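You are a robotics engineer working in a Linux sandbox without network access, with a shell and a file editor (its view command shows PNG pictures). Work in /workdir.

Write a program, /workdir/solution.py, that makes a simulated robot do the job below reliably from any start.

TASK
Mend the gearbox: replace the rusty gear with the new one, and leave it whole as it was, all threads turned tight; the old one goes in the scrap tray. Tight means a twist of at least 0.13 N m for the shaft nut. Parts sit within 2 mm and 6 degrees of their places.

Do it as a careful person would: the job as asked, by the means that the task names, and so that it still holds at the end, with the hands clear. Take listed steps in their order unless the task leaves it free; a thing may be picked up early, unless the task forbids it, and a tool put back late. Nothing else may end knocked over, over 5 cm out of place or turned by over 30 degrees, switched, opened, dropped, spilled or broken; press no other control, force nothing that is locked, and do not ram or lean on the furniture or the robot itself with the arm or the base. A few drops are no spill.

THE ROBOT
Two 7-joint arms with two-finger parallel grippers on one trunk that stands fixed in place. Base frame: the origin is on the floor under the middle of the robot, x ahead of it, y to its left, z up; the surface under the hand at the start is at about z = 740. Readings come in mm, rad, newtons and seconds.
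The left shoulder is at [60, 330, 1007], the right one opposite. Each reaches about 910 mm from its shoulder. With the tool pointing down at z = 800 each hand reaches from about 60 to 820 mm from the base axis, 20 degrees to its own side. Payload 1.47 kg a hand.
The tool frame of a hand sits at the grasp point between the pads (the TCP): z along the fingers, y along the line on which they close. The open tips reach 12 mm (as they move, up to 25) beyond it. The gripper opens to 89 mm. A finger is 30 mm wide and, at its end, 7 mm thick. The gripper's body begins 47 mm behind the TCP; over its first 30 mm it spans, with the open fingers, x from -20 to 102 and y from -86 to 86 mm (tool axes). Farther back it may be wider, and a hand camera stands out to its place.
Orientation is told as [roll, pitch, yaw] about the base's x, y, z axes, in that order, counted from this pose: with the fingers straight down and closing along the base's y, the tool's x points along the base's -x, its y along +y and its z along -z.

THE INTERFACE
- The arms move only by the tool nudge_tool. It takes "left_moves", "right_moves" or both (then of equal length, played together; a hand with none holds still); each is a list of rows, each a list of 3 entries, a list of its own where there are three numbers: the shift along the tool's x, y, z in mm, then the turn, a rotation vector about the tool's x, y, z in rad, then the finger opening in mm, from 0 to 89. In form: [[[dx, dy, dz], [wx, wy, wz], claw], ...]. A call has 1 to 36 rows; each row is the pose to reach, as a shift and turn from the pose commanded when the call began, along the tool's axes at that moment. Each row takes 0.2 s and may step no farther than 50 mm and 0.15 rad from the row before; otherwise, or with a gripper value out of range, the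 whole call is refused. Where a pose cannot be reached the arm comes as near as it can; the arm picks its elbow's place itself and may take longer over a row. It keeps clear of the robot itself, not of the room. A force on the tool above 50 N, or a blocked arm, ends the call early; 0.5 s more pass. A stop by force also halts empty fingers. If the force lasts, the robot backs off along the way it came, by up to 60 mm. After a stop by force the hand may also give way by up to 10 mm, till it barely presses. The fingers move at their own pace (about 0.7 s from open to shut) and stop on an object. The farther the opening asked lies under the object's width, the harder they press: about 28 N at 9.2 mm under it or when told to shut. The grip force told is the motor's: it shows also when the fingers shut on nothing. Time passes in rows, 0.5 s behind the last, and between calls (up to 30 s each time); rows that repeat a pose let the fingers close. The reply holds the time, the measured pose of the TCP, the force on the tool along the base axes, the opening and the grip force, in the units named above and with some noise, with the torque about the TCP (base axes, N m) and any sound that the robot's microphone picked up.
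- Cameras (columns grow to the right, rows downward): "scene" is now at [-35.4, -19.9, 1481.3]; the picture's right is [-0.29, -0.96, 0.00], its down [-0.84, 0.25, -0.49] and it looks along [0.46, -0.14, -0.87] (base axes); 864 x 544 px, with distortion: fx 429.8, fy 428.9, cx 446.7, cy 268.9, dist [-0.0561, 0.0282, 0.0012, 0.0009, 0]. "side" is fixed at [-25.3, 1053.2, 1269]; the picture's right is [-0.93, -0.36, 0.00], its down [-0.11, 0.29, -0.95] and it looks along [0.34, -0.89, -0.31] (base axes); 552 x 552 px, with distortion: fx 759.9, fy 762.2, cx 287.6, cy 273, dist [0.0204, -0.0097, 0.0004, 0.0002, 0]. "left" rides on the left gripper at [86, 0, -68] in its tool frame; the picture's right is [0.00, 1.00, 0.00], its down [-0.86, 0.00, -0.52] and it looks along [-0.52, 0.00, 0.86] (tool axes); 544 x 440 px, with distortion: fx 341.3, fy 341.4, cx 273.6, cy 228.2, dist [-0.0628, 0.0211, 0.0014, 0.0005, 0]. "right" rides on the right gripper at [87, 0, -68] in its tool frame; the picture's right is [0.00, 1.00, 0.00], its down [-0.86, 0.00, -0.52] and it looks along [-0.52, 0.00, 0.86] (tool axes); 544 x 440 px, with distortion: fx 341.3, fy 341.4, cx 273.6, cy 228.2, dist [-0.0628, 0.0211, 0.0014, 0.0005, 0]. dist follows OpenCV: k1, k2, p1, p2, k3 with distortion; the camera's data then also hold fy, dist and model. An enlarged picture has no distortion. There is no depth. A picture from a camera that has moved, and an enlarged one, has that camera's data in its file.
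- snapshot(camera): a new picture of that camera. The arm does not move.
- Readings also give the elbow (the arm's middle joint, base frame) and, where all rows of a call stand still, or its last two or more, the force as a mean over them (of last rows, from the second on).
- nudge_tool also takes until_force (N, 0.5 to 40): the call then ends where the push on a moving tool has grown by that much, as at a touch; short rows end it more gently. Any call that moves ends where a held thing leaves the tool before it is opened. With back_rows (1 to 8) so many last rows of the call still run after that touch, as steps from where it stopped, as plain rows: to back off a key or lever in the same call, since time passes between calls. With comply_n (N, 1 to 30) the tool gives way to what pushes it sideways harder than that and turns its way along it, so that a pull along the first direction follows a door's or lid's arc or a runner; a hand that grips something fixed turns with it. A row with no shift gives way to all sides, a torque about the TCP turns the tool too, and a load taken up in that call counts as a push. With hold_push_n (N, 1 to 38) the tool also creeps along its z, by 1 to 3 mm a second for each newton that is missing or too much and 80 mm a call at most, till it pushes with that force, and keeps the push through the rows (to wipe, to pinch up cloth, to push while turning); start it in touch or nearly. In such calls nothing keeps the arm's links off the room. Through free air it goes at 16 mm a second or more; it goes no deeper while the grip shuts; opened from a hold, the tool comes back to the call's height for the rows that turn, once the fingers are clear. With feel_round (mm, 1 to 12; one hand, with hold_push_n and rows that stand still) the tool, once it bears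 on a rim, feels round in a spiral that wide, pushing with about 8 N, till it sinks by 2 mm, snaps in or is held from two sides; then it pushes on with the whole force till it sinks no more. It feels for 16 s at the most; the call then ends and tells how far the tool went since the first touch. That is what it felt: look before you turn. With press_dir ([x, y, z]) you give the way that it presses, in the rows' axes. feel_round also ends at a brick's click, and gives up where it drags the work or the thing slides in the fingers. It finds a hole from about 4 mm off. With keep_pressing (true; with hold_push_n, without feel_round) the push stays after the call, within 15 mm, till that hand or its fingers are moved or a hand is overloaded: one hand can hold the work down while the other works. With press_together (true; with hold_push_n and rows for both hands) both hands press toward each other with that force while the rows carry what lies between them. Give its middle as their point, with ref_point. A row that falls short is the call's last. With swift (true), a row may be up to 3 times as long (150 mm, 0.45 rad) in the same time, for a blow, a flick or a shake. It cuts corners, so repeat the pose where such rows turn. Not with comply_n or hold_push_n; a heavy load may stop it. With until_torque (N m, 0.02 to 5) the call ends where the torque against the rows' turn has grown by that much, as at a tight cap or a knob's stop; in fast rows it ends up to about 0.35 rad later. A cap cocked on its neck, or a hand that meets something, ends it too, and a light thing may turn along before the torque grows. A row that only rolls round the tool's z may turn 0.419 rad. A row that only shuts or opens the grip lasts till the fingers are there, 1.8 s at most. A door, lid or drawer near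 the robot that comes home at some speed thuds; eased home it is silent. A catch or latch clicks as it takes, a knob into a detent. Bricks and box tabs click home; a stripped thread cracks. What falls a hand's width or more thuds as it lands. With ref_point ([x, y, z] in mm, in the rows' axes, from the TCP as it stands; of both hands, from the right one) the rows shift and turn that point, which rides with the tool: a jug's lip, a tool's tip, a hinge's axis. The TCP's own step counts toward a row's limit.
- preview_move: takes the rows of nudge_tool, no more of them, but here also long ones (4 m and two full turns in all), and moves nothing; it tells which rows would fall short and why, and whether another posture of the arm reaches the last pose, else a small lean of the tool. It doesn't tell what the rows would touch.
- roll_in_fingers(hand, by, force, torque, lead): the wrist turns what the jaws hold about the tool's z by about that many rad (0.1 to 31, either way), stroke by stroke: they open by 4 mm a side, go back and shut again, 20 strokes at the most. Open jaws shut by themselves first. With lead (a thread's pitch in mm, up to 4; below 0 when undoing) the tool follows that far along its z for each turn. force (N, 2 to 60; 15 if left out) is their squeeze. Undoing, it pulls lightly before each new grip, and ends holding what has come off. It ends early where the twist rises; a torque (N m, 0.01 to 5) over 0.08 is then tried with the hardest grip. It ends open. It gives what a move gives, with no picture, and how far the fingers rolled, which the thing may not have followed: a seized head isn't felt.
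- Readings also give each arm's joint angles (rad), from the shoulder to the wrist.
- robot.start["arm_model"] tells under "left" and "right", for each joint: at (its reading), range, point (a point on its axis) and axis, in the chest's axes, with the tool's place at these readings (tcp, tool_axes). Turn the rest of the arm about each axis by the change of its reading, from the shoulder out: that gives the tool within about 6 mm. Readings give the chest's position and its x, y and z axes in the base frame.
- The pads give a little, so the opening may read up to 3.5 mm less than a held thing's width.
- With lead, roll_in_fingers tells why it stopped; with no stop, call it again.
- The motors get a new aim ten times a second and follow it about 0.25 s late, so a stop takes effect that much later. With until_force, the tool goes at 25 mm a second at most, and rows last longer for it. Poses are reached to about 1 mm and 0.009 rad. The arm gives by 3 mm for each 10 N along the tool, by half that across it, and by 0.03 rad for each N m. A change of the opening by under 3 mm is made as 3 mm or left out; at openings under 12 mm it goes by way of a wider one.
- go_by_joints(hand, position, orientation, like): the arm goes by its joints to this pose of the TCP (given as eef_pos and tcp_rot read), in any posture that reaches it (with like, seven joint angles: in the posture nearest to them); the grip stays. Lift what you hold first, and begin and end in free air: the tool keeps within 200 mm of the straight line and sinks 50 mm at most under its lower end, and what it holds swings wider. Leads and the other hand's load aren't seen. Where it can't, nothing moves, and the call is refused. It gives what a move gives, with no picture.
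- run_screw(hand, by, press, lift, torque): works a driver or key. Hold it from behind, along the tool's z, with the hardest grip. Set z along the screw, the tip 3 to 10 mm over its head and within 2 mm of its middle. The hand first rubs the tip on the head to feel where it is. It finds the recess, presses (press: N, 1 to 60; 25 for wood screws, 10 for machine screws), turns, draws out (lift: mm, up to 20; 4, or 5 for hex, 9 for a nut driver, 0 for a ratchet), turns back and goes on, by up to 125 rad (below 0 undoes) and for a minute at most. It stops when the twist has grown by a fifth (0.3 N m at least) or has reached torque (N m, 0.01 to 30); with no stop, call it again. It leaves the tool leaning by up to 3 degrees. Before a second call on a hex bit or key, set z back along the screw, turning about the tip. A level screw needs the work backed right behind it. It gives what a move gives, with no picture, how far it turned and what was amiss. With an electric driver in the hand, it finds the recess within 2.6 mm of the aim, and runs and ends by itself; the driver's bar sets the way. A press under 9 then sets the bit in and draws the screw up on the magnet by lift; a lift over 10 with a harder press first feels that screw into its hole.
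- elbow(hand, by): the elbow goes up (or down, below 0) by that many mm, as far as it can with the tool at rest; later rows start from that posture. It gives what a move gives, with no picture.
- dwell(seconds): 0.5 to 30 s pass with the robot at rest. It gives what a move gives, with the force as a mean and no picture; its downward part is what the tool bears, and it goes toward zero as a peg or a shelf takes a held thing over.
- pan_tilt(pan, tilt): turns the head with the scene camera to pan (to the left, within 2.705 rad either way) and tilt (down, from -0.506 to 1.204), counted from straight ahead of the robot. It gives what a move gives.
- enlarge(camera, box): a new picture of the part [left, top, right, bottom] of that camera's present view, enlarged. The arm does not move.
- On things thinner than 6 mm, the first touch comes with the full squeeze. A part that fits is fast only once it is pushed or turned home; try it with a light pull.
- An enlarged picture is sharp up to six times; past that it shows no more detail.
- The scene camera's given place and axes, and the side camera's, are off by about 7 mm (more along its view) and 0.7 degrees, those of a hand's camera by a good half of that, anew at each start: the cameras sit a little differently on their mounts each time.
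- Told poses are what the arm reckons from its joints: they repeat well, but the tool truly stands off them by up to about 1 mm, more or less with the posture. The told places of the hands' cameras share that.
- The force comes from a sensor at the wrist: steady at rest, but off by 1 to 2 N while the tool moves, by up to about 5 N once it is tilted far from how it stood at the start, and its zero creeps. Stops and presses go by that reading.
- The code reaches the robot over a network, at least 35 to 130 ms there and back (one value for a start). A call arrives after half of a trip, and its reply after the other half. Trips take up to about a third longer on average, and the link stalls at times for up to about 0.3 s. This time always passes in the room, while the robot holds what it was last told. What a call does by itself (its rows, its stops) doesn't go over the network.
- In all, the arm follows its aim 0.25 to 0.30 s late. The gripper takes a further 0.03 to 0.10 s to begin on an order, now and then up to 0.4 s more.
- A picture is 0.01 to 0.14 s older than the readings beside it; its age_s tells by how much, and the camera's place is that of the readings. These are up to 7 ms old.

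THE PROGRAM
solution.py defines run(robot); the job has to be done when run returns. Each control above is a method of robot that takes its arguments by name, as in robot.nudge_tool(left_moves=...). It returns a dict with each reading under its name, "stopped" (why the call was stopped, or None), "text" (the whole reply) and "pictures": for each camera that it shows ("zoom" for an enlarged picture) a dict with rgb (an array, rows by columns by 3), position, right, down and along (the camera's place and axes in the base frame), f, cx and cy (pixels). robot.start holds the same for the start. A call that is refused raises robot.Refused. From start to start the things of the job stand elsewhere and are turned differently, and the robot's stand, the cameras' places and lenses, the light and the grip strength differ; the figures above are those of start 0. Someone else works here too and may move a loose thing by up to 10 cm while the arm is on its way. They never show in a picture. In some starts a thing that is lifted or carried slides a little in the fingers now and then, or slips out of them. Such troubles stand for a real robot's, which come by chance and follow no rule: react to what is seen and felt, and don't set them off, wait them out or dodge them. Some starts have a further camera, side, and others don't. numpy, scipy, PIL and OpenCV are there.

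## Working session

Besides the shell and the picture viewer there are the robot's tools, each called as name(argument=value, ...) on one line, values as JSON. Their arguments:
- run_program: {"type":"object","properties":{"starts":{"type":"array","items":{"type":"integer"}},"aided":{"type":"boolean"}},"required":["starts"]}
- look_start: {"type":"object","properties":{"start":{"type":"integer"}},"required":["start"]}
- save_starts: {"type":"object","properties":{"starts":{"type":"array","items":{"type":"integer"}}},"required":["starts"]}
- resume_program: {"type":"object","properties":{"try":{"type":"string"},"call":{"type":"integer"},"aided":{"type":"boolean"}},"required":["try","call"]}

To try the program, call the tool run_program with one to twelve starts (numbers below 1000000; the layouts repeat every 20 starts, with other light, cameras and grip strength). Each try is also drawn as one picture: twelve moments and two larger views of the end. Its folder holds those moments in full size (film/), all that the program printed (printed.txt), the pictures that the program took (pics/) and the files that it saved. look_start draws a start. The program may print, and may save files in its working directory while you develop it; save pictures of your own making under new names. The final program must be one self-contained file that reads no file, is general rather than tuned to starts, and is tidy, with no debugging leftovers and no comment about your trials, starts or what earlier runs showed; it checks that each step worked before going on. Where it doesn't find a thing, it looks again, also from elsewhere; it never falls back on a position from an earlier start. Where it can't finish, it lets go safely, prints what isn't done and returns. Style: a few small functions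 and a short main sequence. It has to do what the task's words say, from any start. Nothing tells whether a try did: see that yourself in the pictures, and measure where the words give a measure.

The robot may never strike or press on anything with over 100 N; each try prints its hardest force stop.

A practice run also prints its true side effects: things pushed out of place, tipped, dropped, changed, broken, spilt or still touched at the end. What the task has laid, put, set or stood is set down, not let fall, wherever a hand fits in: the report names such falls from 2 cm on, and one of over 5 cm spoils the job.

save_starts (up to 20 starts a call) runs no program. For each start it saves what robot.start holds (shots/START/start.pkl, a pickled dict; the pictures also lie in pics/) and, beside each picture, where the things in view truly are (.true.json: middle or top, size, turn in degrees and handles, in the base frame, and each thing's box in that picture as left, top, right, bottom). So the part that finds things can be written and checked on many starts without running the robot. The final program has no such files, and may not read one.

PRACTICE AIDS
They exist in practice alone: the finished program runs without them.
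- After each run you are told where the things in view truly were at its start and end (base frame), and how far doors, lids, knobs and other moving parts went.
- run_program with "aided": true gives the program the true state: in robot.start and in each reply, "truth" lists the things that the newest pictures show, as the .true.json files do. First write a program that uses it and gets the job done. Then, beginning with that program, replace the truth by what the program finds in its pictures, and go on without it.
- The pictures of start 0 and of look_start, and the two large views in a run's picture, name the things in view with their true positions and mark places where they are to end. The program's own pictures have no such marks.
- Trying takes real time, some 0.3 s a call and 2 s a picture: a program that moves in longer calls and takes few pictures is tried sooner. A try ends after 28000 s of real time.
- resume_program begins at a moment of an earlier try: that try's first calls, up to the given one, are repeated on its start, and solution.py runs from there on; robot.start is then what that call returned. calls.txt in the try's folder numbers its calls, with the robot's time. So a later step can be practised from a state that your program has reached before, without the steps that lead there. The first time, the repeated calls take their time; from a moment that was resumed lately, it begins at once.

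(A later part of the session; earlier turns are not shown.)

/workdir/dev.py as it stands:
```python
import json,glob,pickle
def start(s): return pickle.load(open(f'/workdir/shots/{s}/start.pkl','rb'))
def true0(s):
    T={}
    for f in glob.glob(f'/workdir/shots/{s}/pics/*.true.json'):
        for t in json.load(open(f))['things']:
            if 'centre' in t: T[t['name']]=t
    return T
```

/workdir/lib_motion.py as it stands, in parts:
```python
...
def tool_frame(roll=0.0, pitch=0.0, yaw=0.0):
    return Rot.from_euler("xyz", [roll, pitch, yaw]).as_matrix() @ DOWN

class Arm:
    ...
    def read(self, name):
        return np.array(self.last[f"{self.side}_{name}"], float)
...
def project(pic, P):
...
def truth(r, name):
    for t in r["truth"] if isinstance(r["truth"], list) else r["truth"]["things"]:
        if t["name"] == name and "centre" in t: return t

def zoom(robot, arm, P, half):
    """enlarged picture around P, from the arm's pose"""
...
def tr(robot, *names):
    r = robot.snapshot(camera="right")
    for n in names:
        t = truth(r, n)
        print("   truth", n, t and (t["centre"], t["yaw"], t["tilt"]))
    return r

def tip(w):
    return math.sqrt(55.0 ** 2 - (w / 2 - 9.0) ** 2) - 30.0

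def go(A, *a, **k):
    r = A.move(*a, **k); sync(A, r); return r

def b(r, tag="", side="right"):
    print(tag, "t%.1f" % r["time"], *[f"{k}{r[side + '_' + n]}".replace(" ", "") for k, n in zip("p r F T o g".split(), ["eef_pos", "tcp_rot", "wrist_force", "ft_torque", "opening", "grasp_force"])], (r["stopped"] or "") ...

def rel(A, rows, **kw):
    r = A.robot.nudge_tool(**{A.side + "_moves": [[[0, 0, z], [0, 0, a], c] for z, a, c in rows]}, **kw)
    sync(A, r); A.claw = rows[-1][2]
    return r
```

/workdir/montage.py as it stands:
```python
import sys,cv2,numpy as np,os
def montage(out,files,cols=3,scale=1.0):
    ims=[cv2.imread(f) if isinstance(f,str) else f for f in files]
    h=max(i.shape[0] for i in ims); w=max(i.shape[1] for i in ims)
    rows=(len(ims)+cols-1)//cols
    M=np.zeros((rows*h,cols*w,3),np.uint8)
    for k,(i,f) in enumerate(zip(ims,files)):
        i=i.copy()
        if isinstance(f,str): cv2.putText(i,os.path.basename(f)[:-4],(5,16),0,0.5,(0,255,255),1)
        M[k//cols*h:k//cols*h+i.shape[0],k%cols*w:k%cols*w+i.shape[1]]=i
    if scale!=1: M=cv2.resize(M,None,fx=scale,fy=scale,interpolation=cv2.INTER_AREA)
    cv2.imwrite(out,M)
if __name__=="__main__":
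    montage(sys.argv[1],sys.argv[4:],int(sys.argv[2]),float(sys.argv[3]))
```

View /workdir/mine/m.jpg

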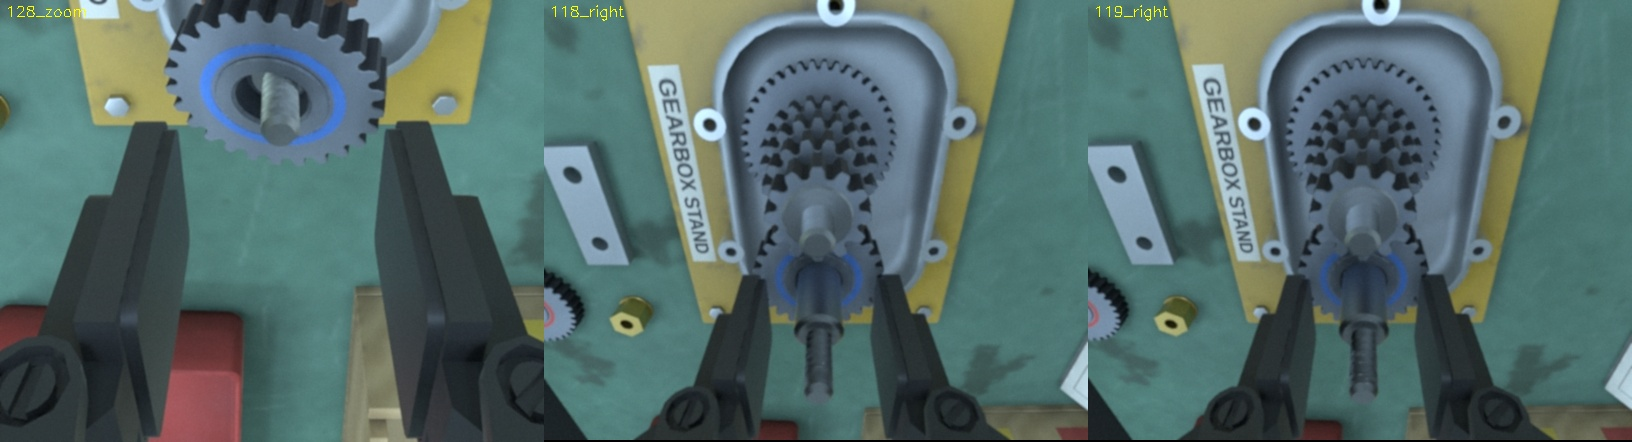

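```bash
cd /workdir; cat >> lib_motion.py <<'EOF'

def fine(R, p, Y, tag=""):
    for k in range(3):
        r = go(R, p, Y)
        e = R.pos - p
        if np.abs(e[:2]).max() < 0.25: break
    print("   fine", k, e.round(1), Rot.from_matrix(R.rot @ Y.T).as_rotvec().round(3))

def prep(robot):
    r = robot.snapshot(camera="right")
    robot.start["pictures"]["right"] = r["pictures"]["right"]
    robot.start.update({k: v for k, v in robot.dwell(seconds=0.5).items() if k != "pictures"})
    return Arm(robot, "left"), Arm(robot, "right")

def inhand(r, name):
    t = truth(r, name)
    print("  z", r["right_eef_pos"][2], "rel", t and (np.array(t["centre"]) - r["right_eef_pos"]).round(1), t and (t["yaw"], t["tilt"]), "F", r["right_wrist_force"], "o", r["right_opening"], (r["stopped"] or "")[27:60])
EOF
cat lib_motion.py > solution.py; cat >> solution.py <<'EOF'

def run(robot):
    L, R = prep(robot)
    S = np.array([465, -81, 740.0])
    Y = tool_frame(0, 0, -math.pi / 2)
    name, w, z = "blue-ringed gear", 48, 53
    go(R, R.pos + [0, 0, 5], Y, claw=w + 14, hold=1)
    fine(R, S + [0, 0, z + tip(w) + 2], Y)
    inhand(rel(R, [(0, 0, w - 12)] * 2), name)
    for k in range(9):
        r = rel(R, [(-5, 0, w - 12), (-10, 0, w - 12)])
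        inhand(r, name)
        if r["stopped"]: return
    for k in range(3):
        inhand(robot.dwell(seconds=1), name)
EOF
```

```text
(no output)
```

resume_program(try="006_start4", call=96, aided=true)

```text
start 4: the program ran to its end; ended at 159 s after 18 calls; force stops 0; side effects: gb gear1 is still touched; picture: runs/008_start4/film.png
truly, at the start (base frame, mm): new gear middle [430.0, 295.0, 767.0], turned -90.0 degrees; blue-ringed gear middle [465.0, -81.0, 799.0], turned -90.0 degrees; yellow-ringed gear middle [465.0, -81.0, 812.0], turned -90.0 degrees; red-ringed gear middle [465.0, -81.0, 825.0], turned -90.0 degrees; bridge plate middle [465.0, -60.0, 836.0], turned -90.0 degrees; shaft nut middle [465.0, -81.0, 848.0], turned -90.0 degrees; rusty gear middle [465.0, -81.0, 786.0], turned -90.0 degrees; scrap tray top [377.0, -370.0, 744.0], turned -93.0 degrees; gearbox case middle [465.0, -60.0, 796.0], turned -90.0 degrees; spare gear board middle [390.0, 215.0, 753.0], turned -90.0 degrees; scrap tray middle [377.0, -370.0, 757.0], turned -93.0 degrees
truly, at the end (base frame, mm): new gear middle [430.0, 295.0, 767.0], turned -90.0 degrees; blue-ringed gear middle [464.0, -82.0, 889.0], turned -90.0 degrees; yellow-ringed gear middle [275.0, -71.0, 746.0], turned -90.0 degrees; red-ringed gear middle [275.0, -151.0, 746.0], turned -90.0 degrees; bridge plate middle [340.0, -81.0, 744.0], turned -90.0 degrees; shaft nut middle [340.0, -160.0, 747.0], turned 60.0 degrees; rusty gear middle [465.0, -81.0, 787.0], turned -90.0 degrees; scrap tray top [377.0, -370.0, 744.0], turned -93.0 degrees; gearbox case middle [465.0, -60.0, 796.0], turned -90.0 degrees; gearbox leaflet middle [749.0, -33.0, 873.0],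 turned -89.0 degrees; scrap tray middle [377.0, -370.0, 757.0], turned -93.0 degrees; spare gear board middle [390.0, 215.0, 753.0], turned -90.0 degrees; yellow wiping cloth middle [594.0, 241.0, 756.0], its own corners [[554.0, 280.0, 741.0], [640.0, 248.0, 741.0], [536.0, 184.0, 767.0], [487.0, 280.0, 740.0]], 32% lying open; white wiping cloth middle [578.0, 471.0, 763.0], its own corners [[592.0, 380.0, 741.0], [604.0, 465.0, 741.0], [585.0, 555.0, 741.0], [575.0, 398.0, 749.0]], 18% lying open; cloth tote middle [700.0, -435.0, 786.0], turned -90.0 degrees
   fine 1 [-0.2  0.2 -0. ] [ 0.     0.    -0.001]
  z 818.0 rel [  0.2  -0.2 -18. ] (-90.0, 0) F [0.0, 0.4, 0.3] o 47.9 
  z 827.1 rel [  0.1  -0.1 -18.1] (-90.0, 0) F [0.3, 0.6, -1.3] o 47.9 
  z 837.1 rel [  0.2  -0.2 -18.1] (-90.0, 0) F [-0.1, 0.2, -1.0] o 47.9 
  z 848.3 rel [  0.1   0.  -18.3] (-90.0, 0) F [1.1, 2.4, -0.7] o 47.9 
  z 857.6 rel [  0.1  -0.8 -18.6] (-90.0, 0) F [-0.1, 0.6, -1.4] o 47.9 
  z 867.9 rel [ -0.5  -0.8 -18.9] (-90.0, 0) F [0.1, 0.8, -1.4] o 47.9 
  z 877.2 rel [ -0.4  -0.5 -18.2] (-90.0, 0) F [0.2, 0.2, -1.2] o 47.9 
  z 887.5 rel [ -0.3  -0.6 -18.5] (-90.0, 0) F [0.2, 0.3, -1.4] o 47.9 
  z 897.9 rel [ -0.6  -0.5 -18.9] (-90.0, 0) F [0.2, 0.1, -1.5] o 47.9 
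  z 907.6 rel [ -0.5  -0.4 -18.6] (-90.0, 0) F [0.1, 0.5, -1.4] o 47.9 
  z 907.6 rel [ -0.6  -0.5 -18.6] (-90.0, 0) F [0.1, 0.5, -1.3] o 47.9 
  z 907.6 rel [ -0.6  -0.5 -18.6] (-90.0, 0) F [0.3, 0.7, -1.4] o 47.9 
  z 907.6 rel [ -0.6  -0.5 -18.6] (-90.0, 0) F [0.2, 0.5, -1.2] o 47.9
```

```bash
cd /workdir; cat lib_motion.py > solution.py; cat >> solution.py <<'EOF'

def run(robot):
    L, R = prep(robot)
    S = np.array([465, -81, 740.0])
    Y = tool_frame(0, 0, -math.pi / 2)
    def park(name, w, spot, gap):
        P = S + [spot[0], spot[1], 0]
        inhand(go(R, P + [0, 0, R.pos[2] - 740], Y), name)
        go(R, P + [0, 0, tip(w) + gap + 10], Y)
        inhand(go(R, P + [0, 0, tip(w) + gap - 4], Y, step=3, until_force=3), name)
        rel(R, [(0, 0, w + 14), (-30, 0, w + 14)])
        go(R, P + [0, -50, 90], Y)
        zoom(robot, R, P + [0, 0, 10], 45)
        go(R, P + [0, 0, 160], Y)
    for name, w, dy, z, spot in [("blue-ringed gear", 48, 0, 53, (-190, 80)), ("rusty gear", 43, 0, 40, None)]:
        C = S + [0, dy, 0]
        if spot is None:
            go(R, C + [0, -70, 150], Y, claw=w + 14)
            zoom(robot, R, C + [0, 15, z + 13], 45)
        go(R, C + [0, 0, 150], Y, claw=w + 14)
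        fine(R, C + [0, 0, z + tip(w) + 2], Y)
        inhand(rel(R, [(0, 0, w - 12)] * 2), name)
        r = go(R, C + [0, 0, 113 + tip(w) + 2 + 8], Y, step=10); inhand(r, name)
        zoom(robot, R, R.pos - [0, 0, 12], 38)
        if r["stopped"]: return
        if spot: park(name, w, spot, 2)
    h = tip(43) + 2
    for dx, dy, da in [(0, 0, 0), (0, 0, 8.2), (1.2, 0, 4), (0, -2.2, 0)]:
        Y2 = tool_frame(0, 0, -math.pi / 2 + math.radians(da))
        print("TEST", dx, dy, da)
        fine(R, S + [dx, dy, 96 + h], Y2)
        r = go(R, S + [dx, dy, 37 + h], Y2, step=4, until_force=7); inhand(r, name)
        print("   bottom at", R.pos[2] - 740 - h)
        if da == 8.2:
            tr(robot, "rusty gear")
        if (dx, dy, da) == (0, 0, 0):
            b(rel(R, [(-1, 0.04 * k, 31) for k in range(1, 6)], until_torque=0.1), "twist")
            tr(robot, "rusty gear")
            go(R, R.pos, Y)
        r = go(R, [R.pos[0], R.pos[1], 740 + 96 + h], step=10); inhand(r, name)
        if r["stopped"]: return
EOF
```

```text
(no output)
```

resume_program(try="006_start4", call=96, aided=true)

```text
start 4: the program ran to its end; ended at 195 s after 45 calls; force stops 0; side effects: gb worn is still touched; picture: runs/009_start4/film.png
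truly, at the start (base frame, mm): new gear middle [430.0, 295.0, 767.0], turned -90.0 degrees; blue-ringed gear middle [465.0, -81.0, 799.0], turned -90.0 degrees; yellow-ringed gear middle [465.0, -81.0, 812.0], turned -90.0 degrees; red-ringed gear middle [465.0, -81.0, 825.0], turned -90.0 degrees; bridge plate middle [465.0, -60.0, 836.0], turned -90.0 degrees; shaft nut middle [465.0, -81.0, 848.0], turned -90.0 degrees; rusty gear middle [465.0, -81.0, 786.0], turned -90.0 degrees; scrap tray top [377.0, -370.0, 744.0], turned -93.0 degrees; gearbox case middle [465.0, -60.0, 796.0], turned -90.0 degrees; spare gear board middle [390.0, 215.0, 753.0], turned -90.0 degrees; scrap tray middle [377.0, -370.0, 757.0], turned -93.0 degrees
truly, at the end (base frame, mm): new gear middle [430.0, 295.0, 767.0], turned -90.0 degrees; blue-ringed gear middle [276.0, -2.0, 746.0], turned -85.0 degrees; yellow-ringed gear middle [275.0, -71.0, 746.0], turned -90.0 degrees; red-ringed gear middle [275.0, -151.0, 746.0], turned -90.0 degrees; bridge plate middle [340.0, -81.0, 744.0], turned -90.0 degrees; shaft nut middle [340.0, -160.0, 747.0], turned 60.0 degrees; rusty gear middle [466.0, -83.0, 842.0], turned -90.0 degrees; scrap tray top [377.0, -370.0, 744.0], turned -93.0 degrees; gearbox case middle [465.0, -60.0, 796.0], turned -90.0 degrees; gearbox leaflet middle [749.0, -33.0, 873.0], turned -89.0 degrees; scrap tray middle [377.0, -370.0, 757.0], turned -93.0 degrees; spare gear board middle [390.0, 215.0, 753.0], turned -90.0 degrees; yellow wiping cloth middle [594.0, 241.0, 756.0], its own corners [[554.0, 280.0, 741.0], [640.0, 248.0, 741.0], [536.0, 184.0, 767.0], [487.0, 280.0, 740.0]], 32% lying open; white wiping cloth middle [578.0, 471.0, 763.0],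 its own corners [[592.0, 380.0, 741.0], [604.0, 465.0, 741.0], [585.0, 555.0, 741.0], [575.0, 398.0, 749.0]], 18% lying open; cloth tote middle [700.0, -435.0, 786.0], turned -90.0 degrees
   fine 2 [-0.3  0.8 -0.7] [-0.    -0.002 -0.001]
  z 817.3 rel [  0.2  -0.8 -17.3] (-90.0, 0) F [0.4, 0.4, 0.3] o 47.9 
  z 886.3 rel [ -0.3  -1.3 -17.3] (-90.0, 0) F [0.5, 0.7, -1.5] o 47.9 
  z 887.3 rel [ -0.5  -0.8 -19.3] (-85.0, 0) F [0.4, 0.7, -1.3] o 47.5 
  z 765.3 rel [  0.2  -1.4 -18.3] (-85.0, 0) F [0.1, 0.4, 0.0] o 47.5 d): the force on the tool changed
   fine 2 [0.6 0.3 0.8] [-0.002 -0.002 -0.001]
  z 806.4 rel [ -0.2   0.  -19.4] (-90.0, 0) F [0.6, 2.3, 4.5] o 42.8 
  z 883.8 rel [  0.2  -0.4 -19.8] (-90.0, 0) F [-0.1, 0.4, -1.4] o 42.8 
TEST 0 0 0
   fine 2 [-0.3  0.6 -0.4] [-0.    -0.004 -0.   ]
  z 806.5 rel [  0.    0.  -19.5] (-90.0, 0) F [0.4, 1.0, 0.6] o 42.8 nd): the force on the tool change
   bottom at 40.93928678592862
twist t174.7 p[464.9,-81.3,807.5] r[-0.005,0.0,-1.768] F[0.8,1.1,-0.4] T[-0.15,0.08,0.0] o42.8 g24.0 
   truth rusty gear ([465.0, -81.0, 788.0], -101.0, 0)
  z 860.9 rel [  0.4  -0.1 -19.9] (-90.0, 0) F [0.4, 0.7, -0.9] o 42.8 
TEST 0 0 8.2
   fine 2 [-0.3 -0.2 -0.1] [-0.001 -0.007 -0.   ]
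  z 806.5 rel [  0.    0.2 -19.5] (-81.0, 0) F [-0.5, -0.2, -0.1] o 42.8 nd): the force on the tool change
   bottom at 40.93928678592862
   truth rusty gear ([465.0, -81.0, 787.0], -81.0, 0)
  z 861.3 rel [  0.3   0.2 -20.3] (-81.0, 0) F [0.1, 0.3, -1.2] o 42.8 
TEST 1.2 0 4
   fine 0 [ 0.   0.1 -0.5] [ 0.002  0.002 -0.005]
  z 855.9 rel [  0.2  -0.3 -19.9] (-86.0, 1) F [0.3, 0.0, -1.0] o 42.8 d): the force on the tool changed
   bottom at 90.3392867859286
  z 862.1 rel [  0.   -0.2 -19.1] (-86.0, 1) F [0.1, 0.5, -1.1] o 42.8 
TEST 0 -2.2 0
   fine 0 [-0.2  0.1 -0.1] [ 0.    -0.006  0.007]
  z 806.4 rel [ -0.1   0.3 -19.4] (-90.0, 1) F [0.0, 3.8, -0.1] o 42.8 nd): the force on the tool change
   bottom at 40.8392867859286
  z 861.7 rel [ -0.4   0.1 -19.7] (-90.0, 1) F [0.3, 0.7, -0.6] o 42.8
```

```bash
cd /workdir; d=$(ls -d runs/* | tail -1); head -c 800 $d/printed.txt;  python3 montage.py mine/m.jpg 3 1 $d/pics/*zoom.png $(ls $d/pics/*right.png | tail -2)
```

```text
   fine 2 [-0.3  0.8 -0.7] [-0.    -0.002 -0.001]
  z 817.3 rel [  0.2  -0.8 -17.3] (-90.0, 0) F [0.4, 0.4, 0.3] o 47.9 
  z 886.3 rel [ -0.3  -1.3 -17.3] (-90.0, 0) F [0.5, 0.7, -1.5] o 47.9 
  z 887.3 rel [ -0.5  -0.8 -19.3] (-85.0, 0) F [0.4, 0.7, -1.3] o 47.5 
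  z 765.3 rel [  0.2  -1.4 -18.3] (-85.0, 0) F [0.1, 0.4, 0.0] o 47.5 d): the force on the tool changed
   fine 2 [0.6 0.3 0.8] [-0.002 -0.002 -0.001]
  z 806.4 rel [ -0.2   0.  -19.4] (-90.0, 0) F [0.6, 2.3, 4.5] o 42.8 
  z 883.8 rel [  0.2  -0.4 -19.8] (-90.0, 0) F [-0.1, 0.4, -1.4] o 42.8 
TEST 0 0 0
   fine 2 [-0.3  0.6 -0.4] [-0.    -0.004 -0.   ]
  z 806.5 rel [  0.    0.  -19.5] (-90.0, 0) F [0.4, 1.0, 0.6] o 42.8 nd): the force on the tool change
   bottom at 40.93928678592862
twist t174.7 p[464.9,-81.3,807.5] r[-0.005,0
```

View /workdir/mine/m.jpg

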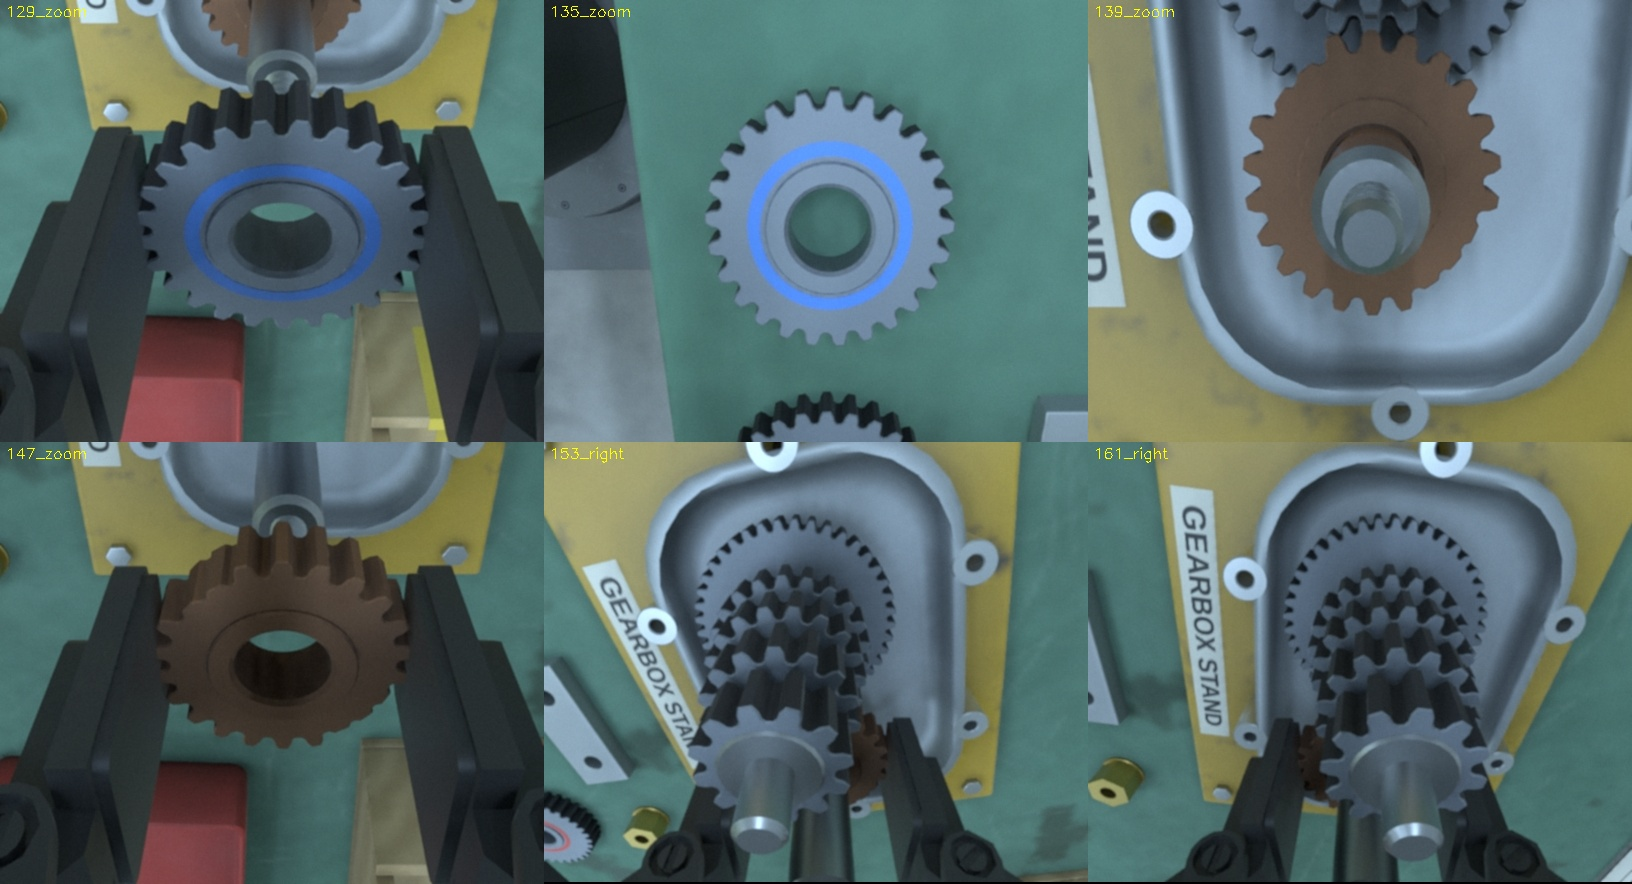

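```bash
cd /workdir; cat >> dev.py <<'EOF'
import numpy as np, cv2
def load(path):
    path=str(path).replace('.png','')
    d=json.load(open(path+'.json'))
    d={k:(np.array(v,float) if isinstance(v,list) else v) for k,v in d.items()}
    d['rgb']=cv2.imread(path+'.png')[:,:,::-1].copy()
    return d
EOF
cat > t1.py <<'EOF'
from lib_motion import *
from dev import *
from montage import montage
ims=[]
for f,c,h in [('006_start4/pics/085_zoom',(275,-151,752.5),34),('006_start4/pics/105_zoom',(275,-71,752.5),34),('009_start4/pics/135_zoom',(276,-2,752.5),34),('002_start4/pics/003_zoom',(430,295,773),34),('009_start4/pics/139_zoom',(465,-81,792.5),34),('006_start4/pics/046_zoom',(340,-160,755),17)]:
    p=load('runs/'+f)
    a=np.linspace(h,-h,544)
    X,Y=np.meshgrid(c[0]+a,c[1]+a,indexing='ij')
    uv=project(p,np.stack([X,Y,X*0+c[2]],-1)).astype(np.float32)
    ims.append(cv2.remap(p['rgb'][:,:,::-1],uv,None,cv2.INTER_CUBIC))
montage('mine/m.jpg',ims,3)
print(open('runs/006_start4/pics/085_zoom.json').read())
EOF
python3 t1.py
```

```text
{"position": [276.1, -115.1, 898.3], "right": [1.0, 0.0004, 0.0045], "down": [-0.002, -0.8568, 0.5156], "along": [0.004, -0.5156, -0.8568], "f": 692.7, "cx": 274.5, "cy": 448.1, "age_s": 0.048}
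```

View /workdir/mine/m.jpg

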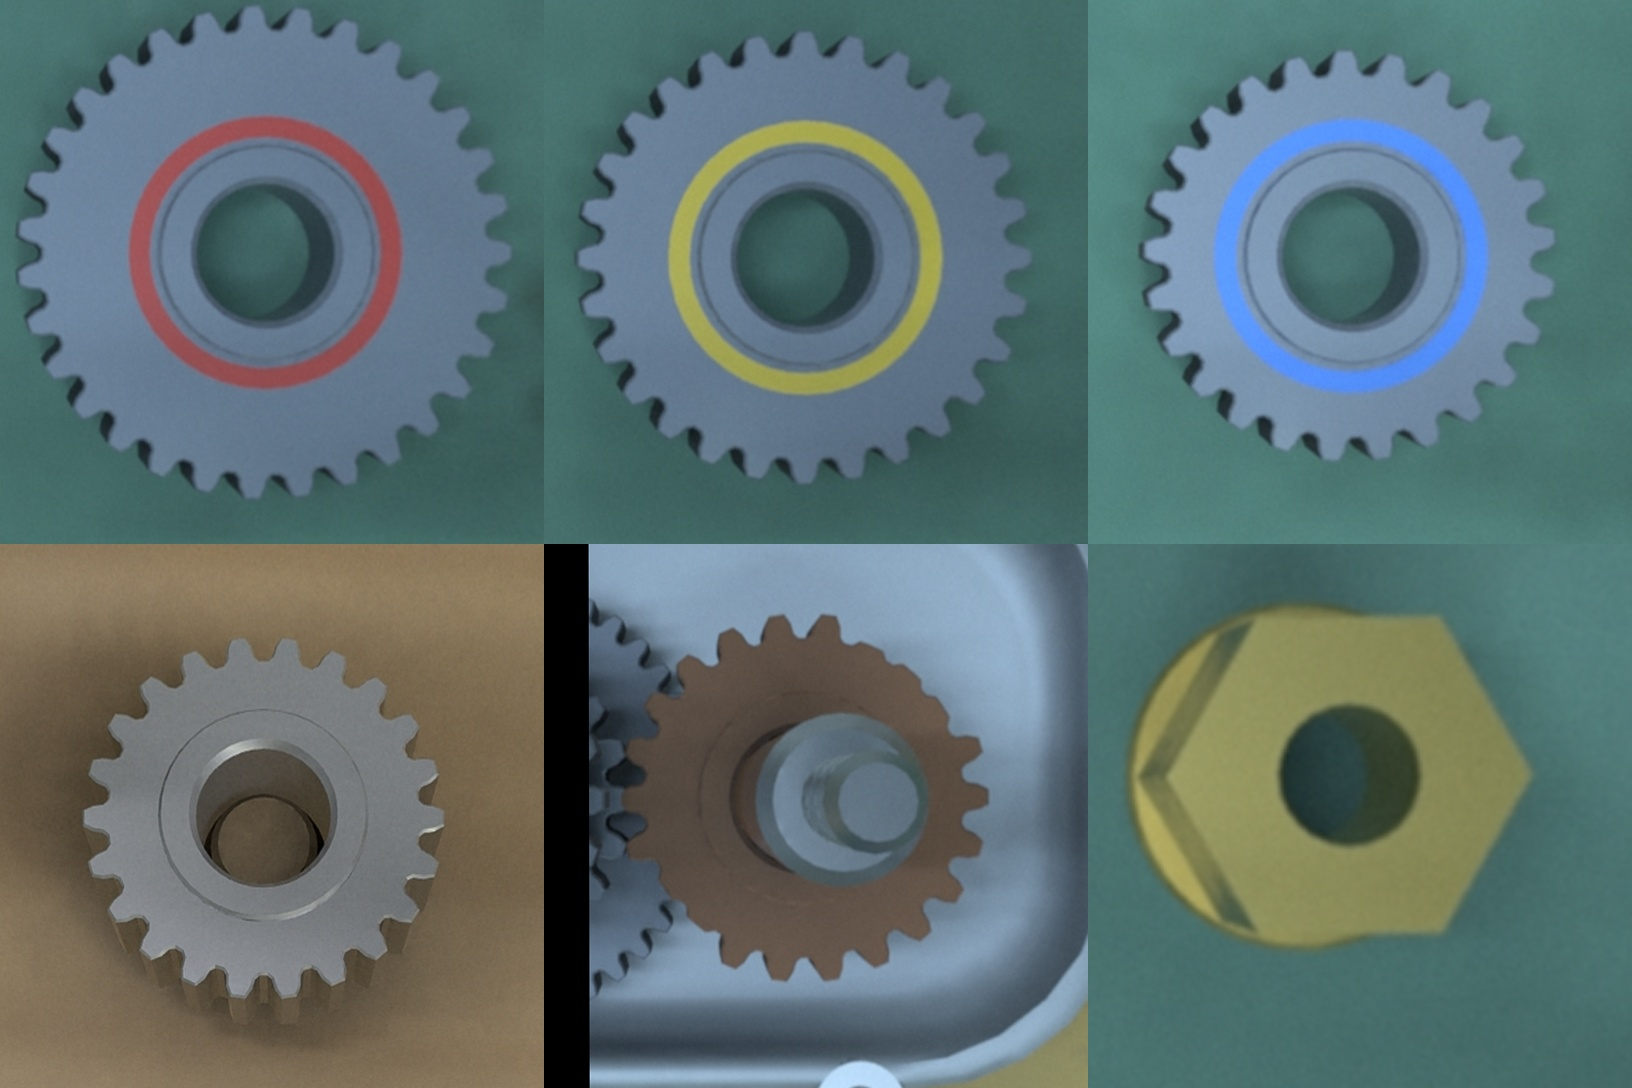

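```bash
cd /workdir; mkdir -p src; cat > src/a_head.py <<'EOF'
"""Mend the gearbox: strip the shaft, swap the rusty gear for the new one, build it up again.

Lengths are in mm, angles in rad, forces in N, all in the base frame unless said otherwise.
"""
import math
from collections import namedtuple

import cv2
import numpy as np
from scipy import fft
from scipy.spatial.transform import Rotation

BENCH = 740.0
UP = np.array([0.0, 0.0, 1.0])
DOWN = np.diag([-1.0, 1.0, -1.0])

Pose = namedtuple("Pose", "pos rot")
Sight = namedtuple("Sight", "pos rot score")


class Stuck(Exception):
    """The job cannot be carried on."""


# ---------------------------------------------------------------- geometry

def turn(vector):
    return Rotation.from_rotvec(vector).as_matrix()


def turn_of(rot):
    return Rotation.from_matrix(rot).as_rotvec()


def yaw_of(rot):
    return math.atan2(rot[1, 0] - rot[0, 1], rot[0, 0] + rot[1, 1])


def tilt_of(rot):
    return math.acos(min(1.0, max(-1.0, rot[2, 2])))


def at_height(point, z):
    return np.array([point[0], point[1], z], float)


def span(a, b):
    return math.hypot(a[0] - b[0], a[1] - b[1])


EOF
cat > src/b_parts.py <<'EOF'
# ---------------------------------------------------------------- the parts

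def polar(radii, angles, x=0.0):
    return np.column_stack([x + radii * np.cos(angles), radii * np.sin(angles), 0.0 * angles])


def circle(radius, x=0.0, corners=40):
    return polar(radius, np.arange(corners) * math.tau / corners, x)


def rectangle(length, width):
    return np.array([[1, 1, 0], [-1, 1, 0], [-1, -1, 0], [1, -1, 0]]) * [length / 2, width / 2, 0]


class Part:
    """A part, known by the edges of its top face; its frame lies in the middle of that face."""

    def __init__(self, name, loops, width, height, symmetry):
        self.name, self.width, self.height, self.pitch = name, width, height, math.tau / symmetry
        points, tangents = [], []
        for loop in loops:
            for a, b in zip(loop, np.roll(loop, -1, axis=0)):
                length = np.linalg.norm(b - a)
                count = max(1, round(length / 1.3))
                points += [a + (b - a) * (k + 0.5) / count for k in range(count)]
                tangents += [(b - a) / length] * count
        self.points, self.tangents = np.array(points), np.array(tangents)
        self.radius = float(np.linalg.norm(self.points, axis=1).max())

    def edges(self, pose):
        return pose.pos + self.points @ pose.rot.T, self.tangents @ pose.rot.T


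def gear(name, teeth, diameter, ringed, depth=2.9, tipw=0.8, rootw=1.8, dr=0.0):
    radii = diameter / 2 + dr - np.array([depth, 0.0, 0.0, depth])
    angles = np.arange(teeth)[:, None] * math.tau / teeth + np.array([-rootw, -tipw, tipw, rootw]) / radii
    circles = [circle(16.0), circle(13.6)] if ringed else [circle(8.85)]
    return Part(name, [polar(np.tile(radii, teeth), angles.ravel())] + circles, diameter, 12.5, teeth)


NUT = Part("shaft nut", [circle(10.8, corners=6), circle(4.15, corners=24)], 18.7, 15.0, 6)
PLATE = Part("bridge plate", [rectangle(72, 26), circle(4.6, -21, 24), circle(4.6, 21, 24)], 26.0, 9.0, 2)
RED = gear("red-ringed gear", 31, 58.0, True)
YELLOW = gear("yellow-ringed gear", 28, 53.0, True)
BLUE = gear("blue-ringed gear", 25, 48.0, True)
RUSTY = gear("rusty gear", 22, 43.0, False)
NEW = gear("new gear", 22, 43.0, False)


EOF
cat > src/c_vision.py <<'EOF'
# ---------------------------------------------------------------- pictures

def project(pic, points):
    rays = np.asarray(points, float) - pic["position"]
    depth = np.maximum(rays @ pic["along"], 1.0)
    x, y = rays @ pic["right"] / depth, rays @ pic["down"] / depth
    k1, k2, p1, p2, k3 = pic.get("dist", np.zeros(5))
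    r2 = np.minimum(x * x + y * y, 3.0)
    gain = 1 + r2 * (k1 + r2 * (k2 + r2 * k3))
    u = x * gain + 2 * p1 * x * y + p2 * (r2 + 2 * x * x)
    v = y * gain + p1 * (r2 + 2 * y * y) + 2 * p2 * x * y
    return np.stack([pic["cx"] + pic["f"] * u, pic["cy"] + pic.get("fy", pic["f"]) * v], -1)


def sample(image, pixels):
    return cv2.remap(image, np.clip(pixels, -9, 9999).astype(np.float32), None, cv2.INTER_LINEAR)


def carried(pic, shift, rot):
    """The camera's data after turning it about the origin and shifting it."""
    axes = {key: rot @ pic[key] for key in ("right", "down", "along")}
    return dict(pic, position=shift + rot @ pic["position"], **axes)


def remounted(pic, error):
    """The camera's data corrected by a shift and a turn along its own axes."""
    axes = np.column_stack([pic["right"], pic["down"], pic["along"]])
    rot = turn(axes @ error[3:])
    return carried(pic, pic["position"] + axes @ error[:3] - rot @ pic["position"], rot)


def along_ray(pic, points, z):
    """Where the camera's rays through these points are at height z."""
    rays = points - pic["position"]
    return pic["position"] + rays * (z - pic["position"][2]) / rays[..., 2:]


def plan_view(pic, centre, half, cell):
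    """The picture laid on the level plane through centre: colours, places, and which cells are in view."""
    steps = np.arange(-round(half / cell), round(half / cell) + 1) * cell
    places = centre + np.stack(np.meshgrid(steps, steps, [0.0], indexing="ij"), -1)[:, :, 0]
    pixels = project(pic, places)
    blur = max(0.3, 0.4 * cell * pic["f"] / np.linalg.norm(centre - pic["position"]))
    image = cv2.GaussianBlur(pic["rgb"].astype(np.float32), (0, 0), blur)
    seen = ((pixels >= 1) & (pixels <= np.array(image.shape[1::-1]) - 2)).all(-1)
    return sample(image, pixels), places, seen


def gradients(image):
    return cv2.Sobel(image, -1, 1, 0, scale=0.125), cv2.Sobel(image, -1, 0, 1, scale=0.125)


def edge_field(colours, seen):
    """Each edge as a complex number of size up to 1 whose phase is twice its direction."""
    gy, gx = gradients(colours)
    field = ((gy - 1j * gx) ** 2).sum(-1)
    power = (gx ** 2 + gy ** 2).sum(-1)
    inner = cv2.erode(seen.astype(np.uint8), np.ones((5, 5), np.uint8)) > 0
    noise = 8 * np.percentile(power[inner], 30) + 4 if inner.any() else 1.0
    return (inner * field / (power + noise)).astype(np.complex64)


def match(pic, part, centre, reach, rots, rises=(0.0,), keep=3):
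    """The likeliest poses of a part within reach of centre, among the given turns and rises."""
    cell = max(0.5, 0.8 * np.linalg.norm(centre - pic["position"]) / pic["f"])
    colours, places, seen = plan_view(pic, centre, reach + 1.2 * part.radius, cell)
    size = fft.next_fast_len(len(colours))
    spectrum = fft.fft2(edge_field(colours, seen), (size, size))
    near = np.abs(places - centre).max(-1) <= reach
    found = []
    for rise in rises:
        middle = along_ray(pic, centre, centre[2] + rise)
        for rot in rots:
            points, tangents = part.edges(Pose(middle, rot))
            flat = along_ray(pic, points, centre[2])
            ways = along_ray(pic, points + 0.1 * tangents, centre[2]) - flat
            cells = np.rint((flat - centre)[:, :2] / cell).astype(int) % size
            stencil = np.zeros((size, size), np.complex64)
            np.add.at(stencil, tuple(cells.T), np.exp(2j * np.arctan2(ways[:, 1], ways[:, 0])) / len(cells))
            scores = fft.ifft2(spectrum * fft.fft2(stencil).conj()).real[:len(near), :len(near)] * near
            best = np.unravel_index(scores.argmax(), scores.shape)
            found.append(Sight(along_ray(pic, places[best], middle[2]), rot, float(scores[best])))
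    return sorted(found, key=lambda sight: -sight.score)[:keep]


def with_gradients(pic):
    gx, gy = gradients(cv2.GaussianBlur(pic["rgb"].astype(np.float32), (0, 0), 1.0))
    return dict(pic, gx=gx, gy=gy, noise=float(np.percentile(np.linalg.norm(gx, axis=-1), 40)))


def nearest_edges(pic, points, tangents, reach):
    """For each model point: the picture's edge near it, its normal, its weight, and pixels per mm."""
    pixels = project(pic, points)
    ways = project(pic, points + 0.1 * tangents) - pixels
    ways /= np.linalg.norm(ways, axis=1, keepdims=True) + 1e-9
    normals = ways[:, ::-1] * [1, -1]
    scale = pic["f"] / np.linalg.norm(points.mean(0) - pic["position"])
    steps = np.linspace(-1, 1, 25)
    stride = max(2.5, reach * scale)
    lines = pixels[:, None] + normals[:, None] * stride * steps[:, None]
    slope = np.stack([sample(pic["gx"], lines), sample(pic["gy"], lines)], -1)
    across, aslant = (np.linalg.norm(np.einsum("nkcd,nd->nkc", slope, axis), axis=-1) for axis in (normals, ways))
    before, here, after = across[:, :-2], across[:, 1:-1], across[:, 2:]
    strength = np.maximum(here - 1.4 * aslant[:, 1:-1], 0) * (here >= before) * (here > after)
    best = np.arange(len(points)), (np.sqrt(strength) * np.exp(-steps[1:-1] ** 2)).argmax(1)
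    fraction = 0.5 * (after[best] - before[best]) / np.maximum(2 * here[best] - before[best] - after[best], 1e-3)
    offset = stride * (steps[1:-1][best[1]] + np.clip(fraction, -0.5, 0.5) * (steps[1] - steps[0]))
    weight = np.clip(strength[best] / (2 * pic["noise"] + 0.3) - 1, 0, 1)
    return pixels + normals * offset[:, None], normals, weight, scale


def fit_edges(scene, spread, reaches=(1.5, 1.0, 0.7, 0.5, 0.5)):
    """Fits the parameters x of scene(x), a list of (picture, points, tangents), to the pictures' edges.

    Each parameter is expected within its spread of 0. Gives x and each picture's share of matched points.
    """
    spread = np.asarray(spread, float)
    x = np.zeros(len(spread))
    for reach in reaches:
        edges = [nearest_edges(*view, reach) for view in scene(x * spread)]

        def misses(trial):
            return [((project(pic, points) - aims) * normals).sum(1) / max(scale, 4.0)
                    for (pic, points, _), (aims, normals, _, scale) in zip(scene(trial * spread), edges)]

        miss = np.concatenate(misses(x))
        slopes = np.column_stack([np.concatenate(misses(x + 1e-3 * axis)) - miss for axis in np.eye(len(x))]) / 1e-3
        step = np.zeros(len(x))
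        for _ in range(4):
            weight = np.concatenate([edge[2] for edge in edges]) / (1 + ((miss + slopes @ step) / (0.25 * reach)) ** 2)
            pull = slopes.T * weight / 0.3 ** 2
            step = -np.linalg.solve(pull @ slopes + np.eye(len(x)), pull @ miss + x)
        x = x + step
    return x * spread, [float(np.mean(edge[2] * (np.abs(miss) < 0.25))) for edge, miss in zip(edges, misses(x))]


def shifted(pose, x):
    return Pose(pose.pos + x[:3], turn(x[3:6]) @ pose.rot)


def refine(pics, part, pose, rise=4.0, tilt=0.1):
    x, shares = fit_edges(lambda x: [(pic, *part.edges(shifted(pose, x))) for pic in pics],
                          [5.0, 5.0, rise, tilt, tilt, 0.2])
    return Sight(*shifted(pose, x), float(np.mean(shares)))


def spins(part):
    count = math.ceil(part.pitch * part.radius / 1.2)
    return [turn(UP * part.pitch * k / count) for k in range(count)]


def find(pic, part, centre, reach, rots=None, rises=(0.0,), **leeway):
    guesses = match(pic, part, centre, reach, rots or spins(part), rises)
    return max((refine([pic], part, guess, **leeway) for guess in guesses), key=lambda sight: sight.score)


def solve_mount(pics, parts, sights):
    """The camera's mounting error that makes several sights of level parts at rest agree."""
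    def apart(error):
        gaps = []
        for seen in sights:
            places = np.array([moved_with(pic, error, sight.pos) for pic, sight in zip(pics, seen)])
            gaps += list(((places - places.mean(0)) / [0.3, 0.3, 1.0]).ravel())
        return np.concatenate([gaps, error / MOUNT_SPREAD])
EOF
python3 - <<'EOF'
s=open('/workdir/src/c_vision.py').read()
open('/workdir/src/c_vision.py','w').write(s[:s.index('def solve_mount')])
EOF
cat >> dev.py <<'EOF'
def draw(S,pic,part,pose,im=None,col=(0,0,255)):
    im=pic['rgb'][:,:,::-1].copy() if im is None else im
    for u,v in S.project(pic,part.edges(pose)[0]):
        cv2.circle(im,(int(round(u*16)),int(round(v*16))),14,col,-1,cv2.LINE_AA,4)
    return im
EOF
cat src/[abc]_*.py > core.py
cat > t2.py <<'EOF'
import core as S, time
from core import *
from dev import *
from montage import montage
np.set_printoptions(precision=2,suppress=True,linewidth=150)
P=lambda n: with_gradients(load('runs/006_start4/pics/%03d_zoom'%n))
pics=[P(n) for n in (5,8,12,15)]
ims=[]
for p in pics:
    t=time.time()
    s=find(p,PLATE,np.array([465,-60,841.]),20,rises=np.arange(-12,13,6.),tilt=0.02)
    n=find(p,NUT,np.array([465,-81,856.]),20,rises=(-8,0,8),tilt=0.02)
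    print(s.pos,np.degrees(yaw_of(s.rot)),s.score,n.pos,np.degrees(yaw_of(n.rot)),n.score,time.time()-t)
    ims.append(draw(S,p,NUT,n,draw(S,p,PLATE,s)))
montage('mine/m.jpg',ims,2)
EOF
python3 t2.py
```

```text
[466.95 -58.13 843.5 ] 90.43908579626545 0.696969696969697 [467.07 -78.03 863.47] 0.3036167041369475 0.9722222222222222 0.6157839298248291
[467.9  -61.55 844.79] 90.32064226744899 0.6464646464646465 [469.56 -82.33 863.52] 0.39340839070203576 0.9369391183234579 0.6194155216217041
[464.66 -61.01 843.15] 90.55849151615443 0.741320528125798 [465.   -84.85 864.22] 0.8953178068264726 0.9583333333333334 0.6393442153930664
[463.74 -60.97 844.46] 90.62065477287136 0.7424242424242424 [462.71 -84.49 863.48] 0.3545020981096654 1.0 0.6229932308197021
```

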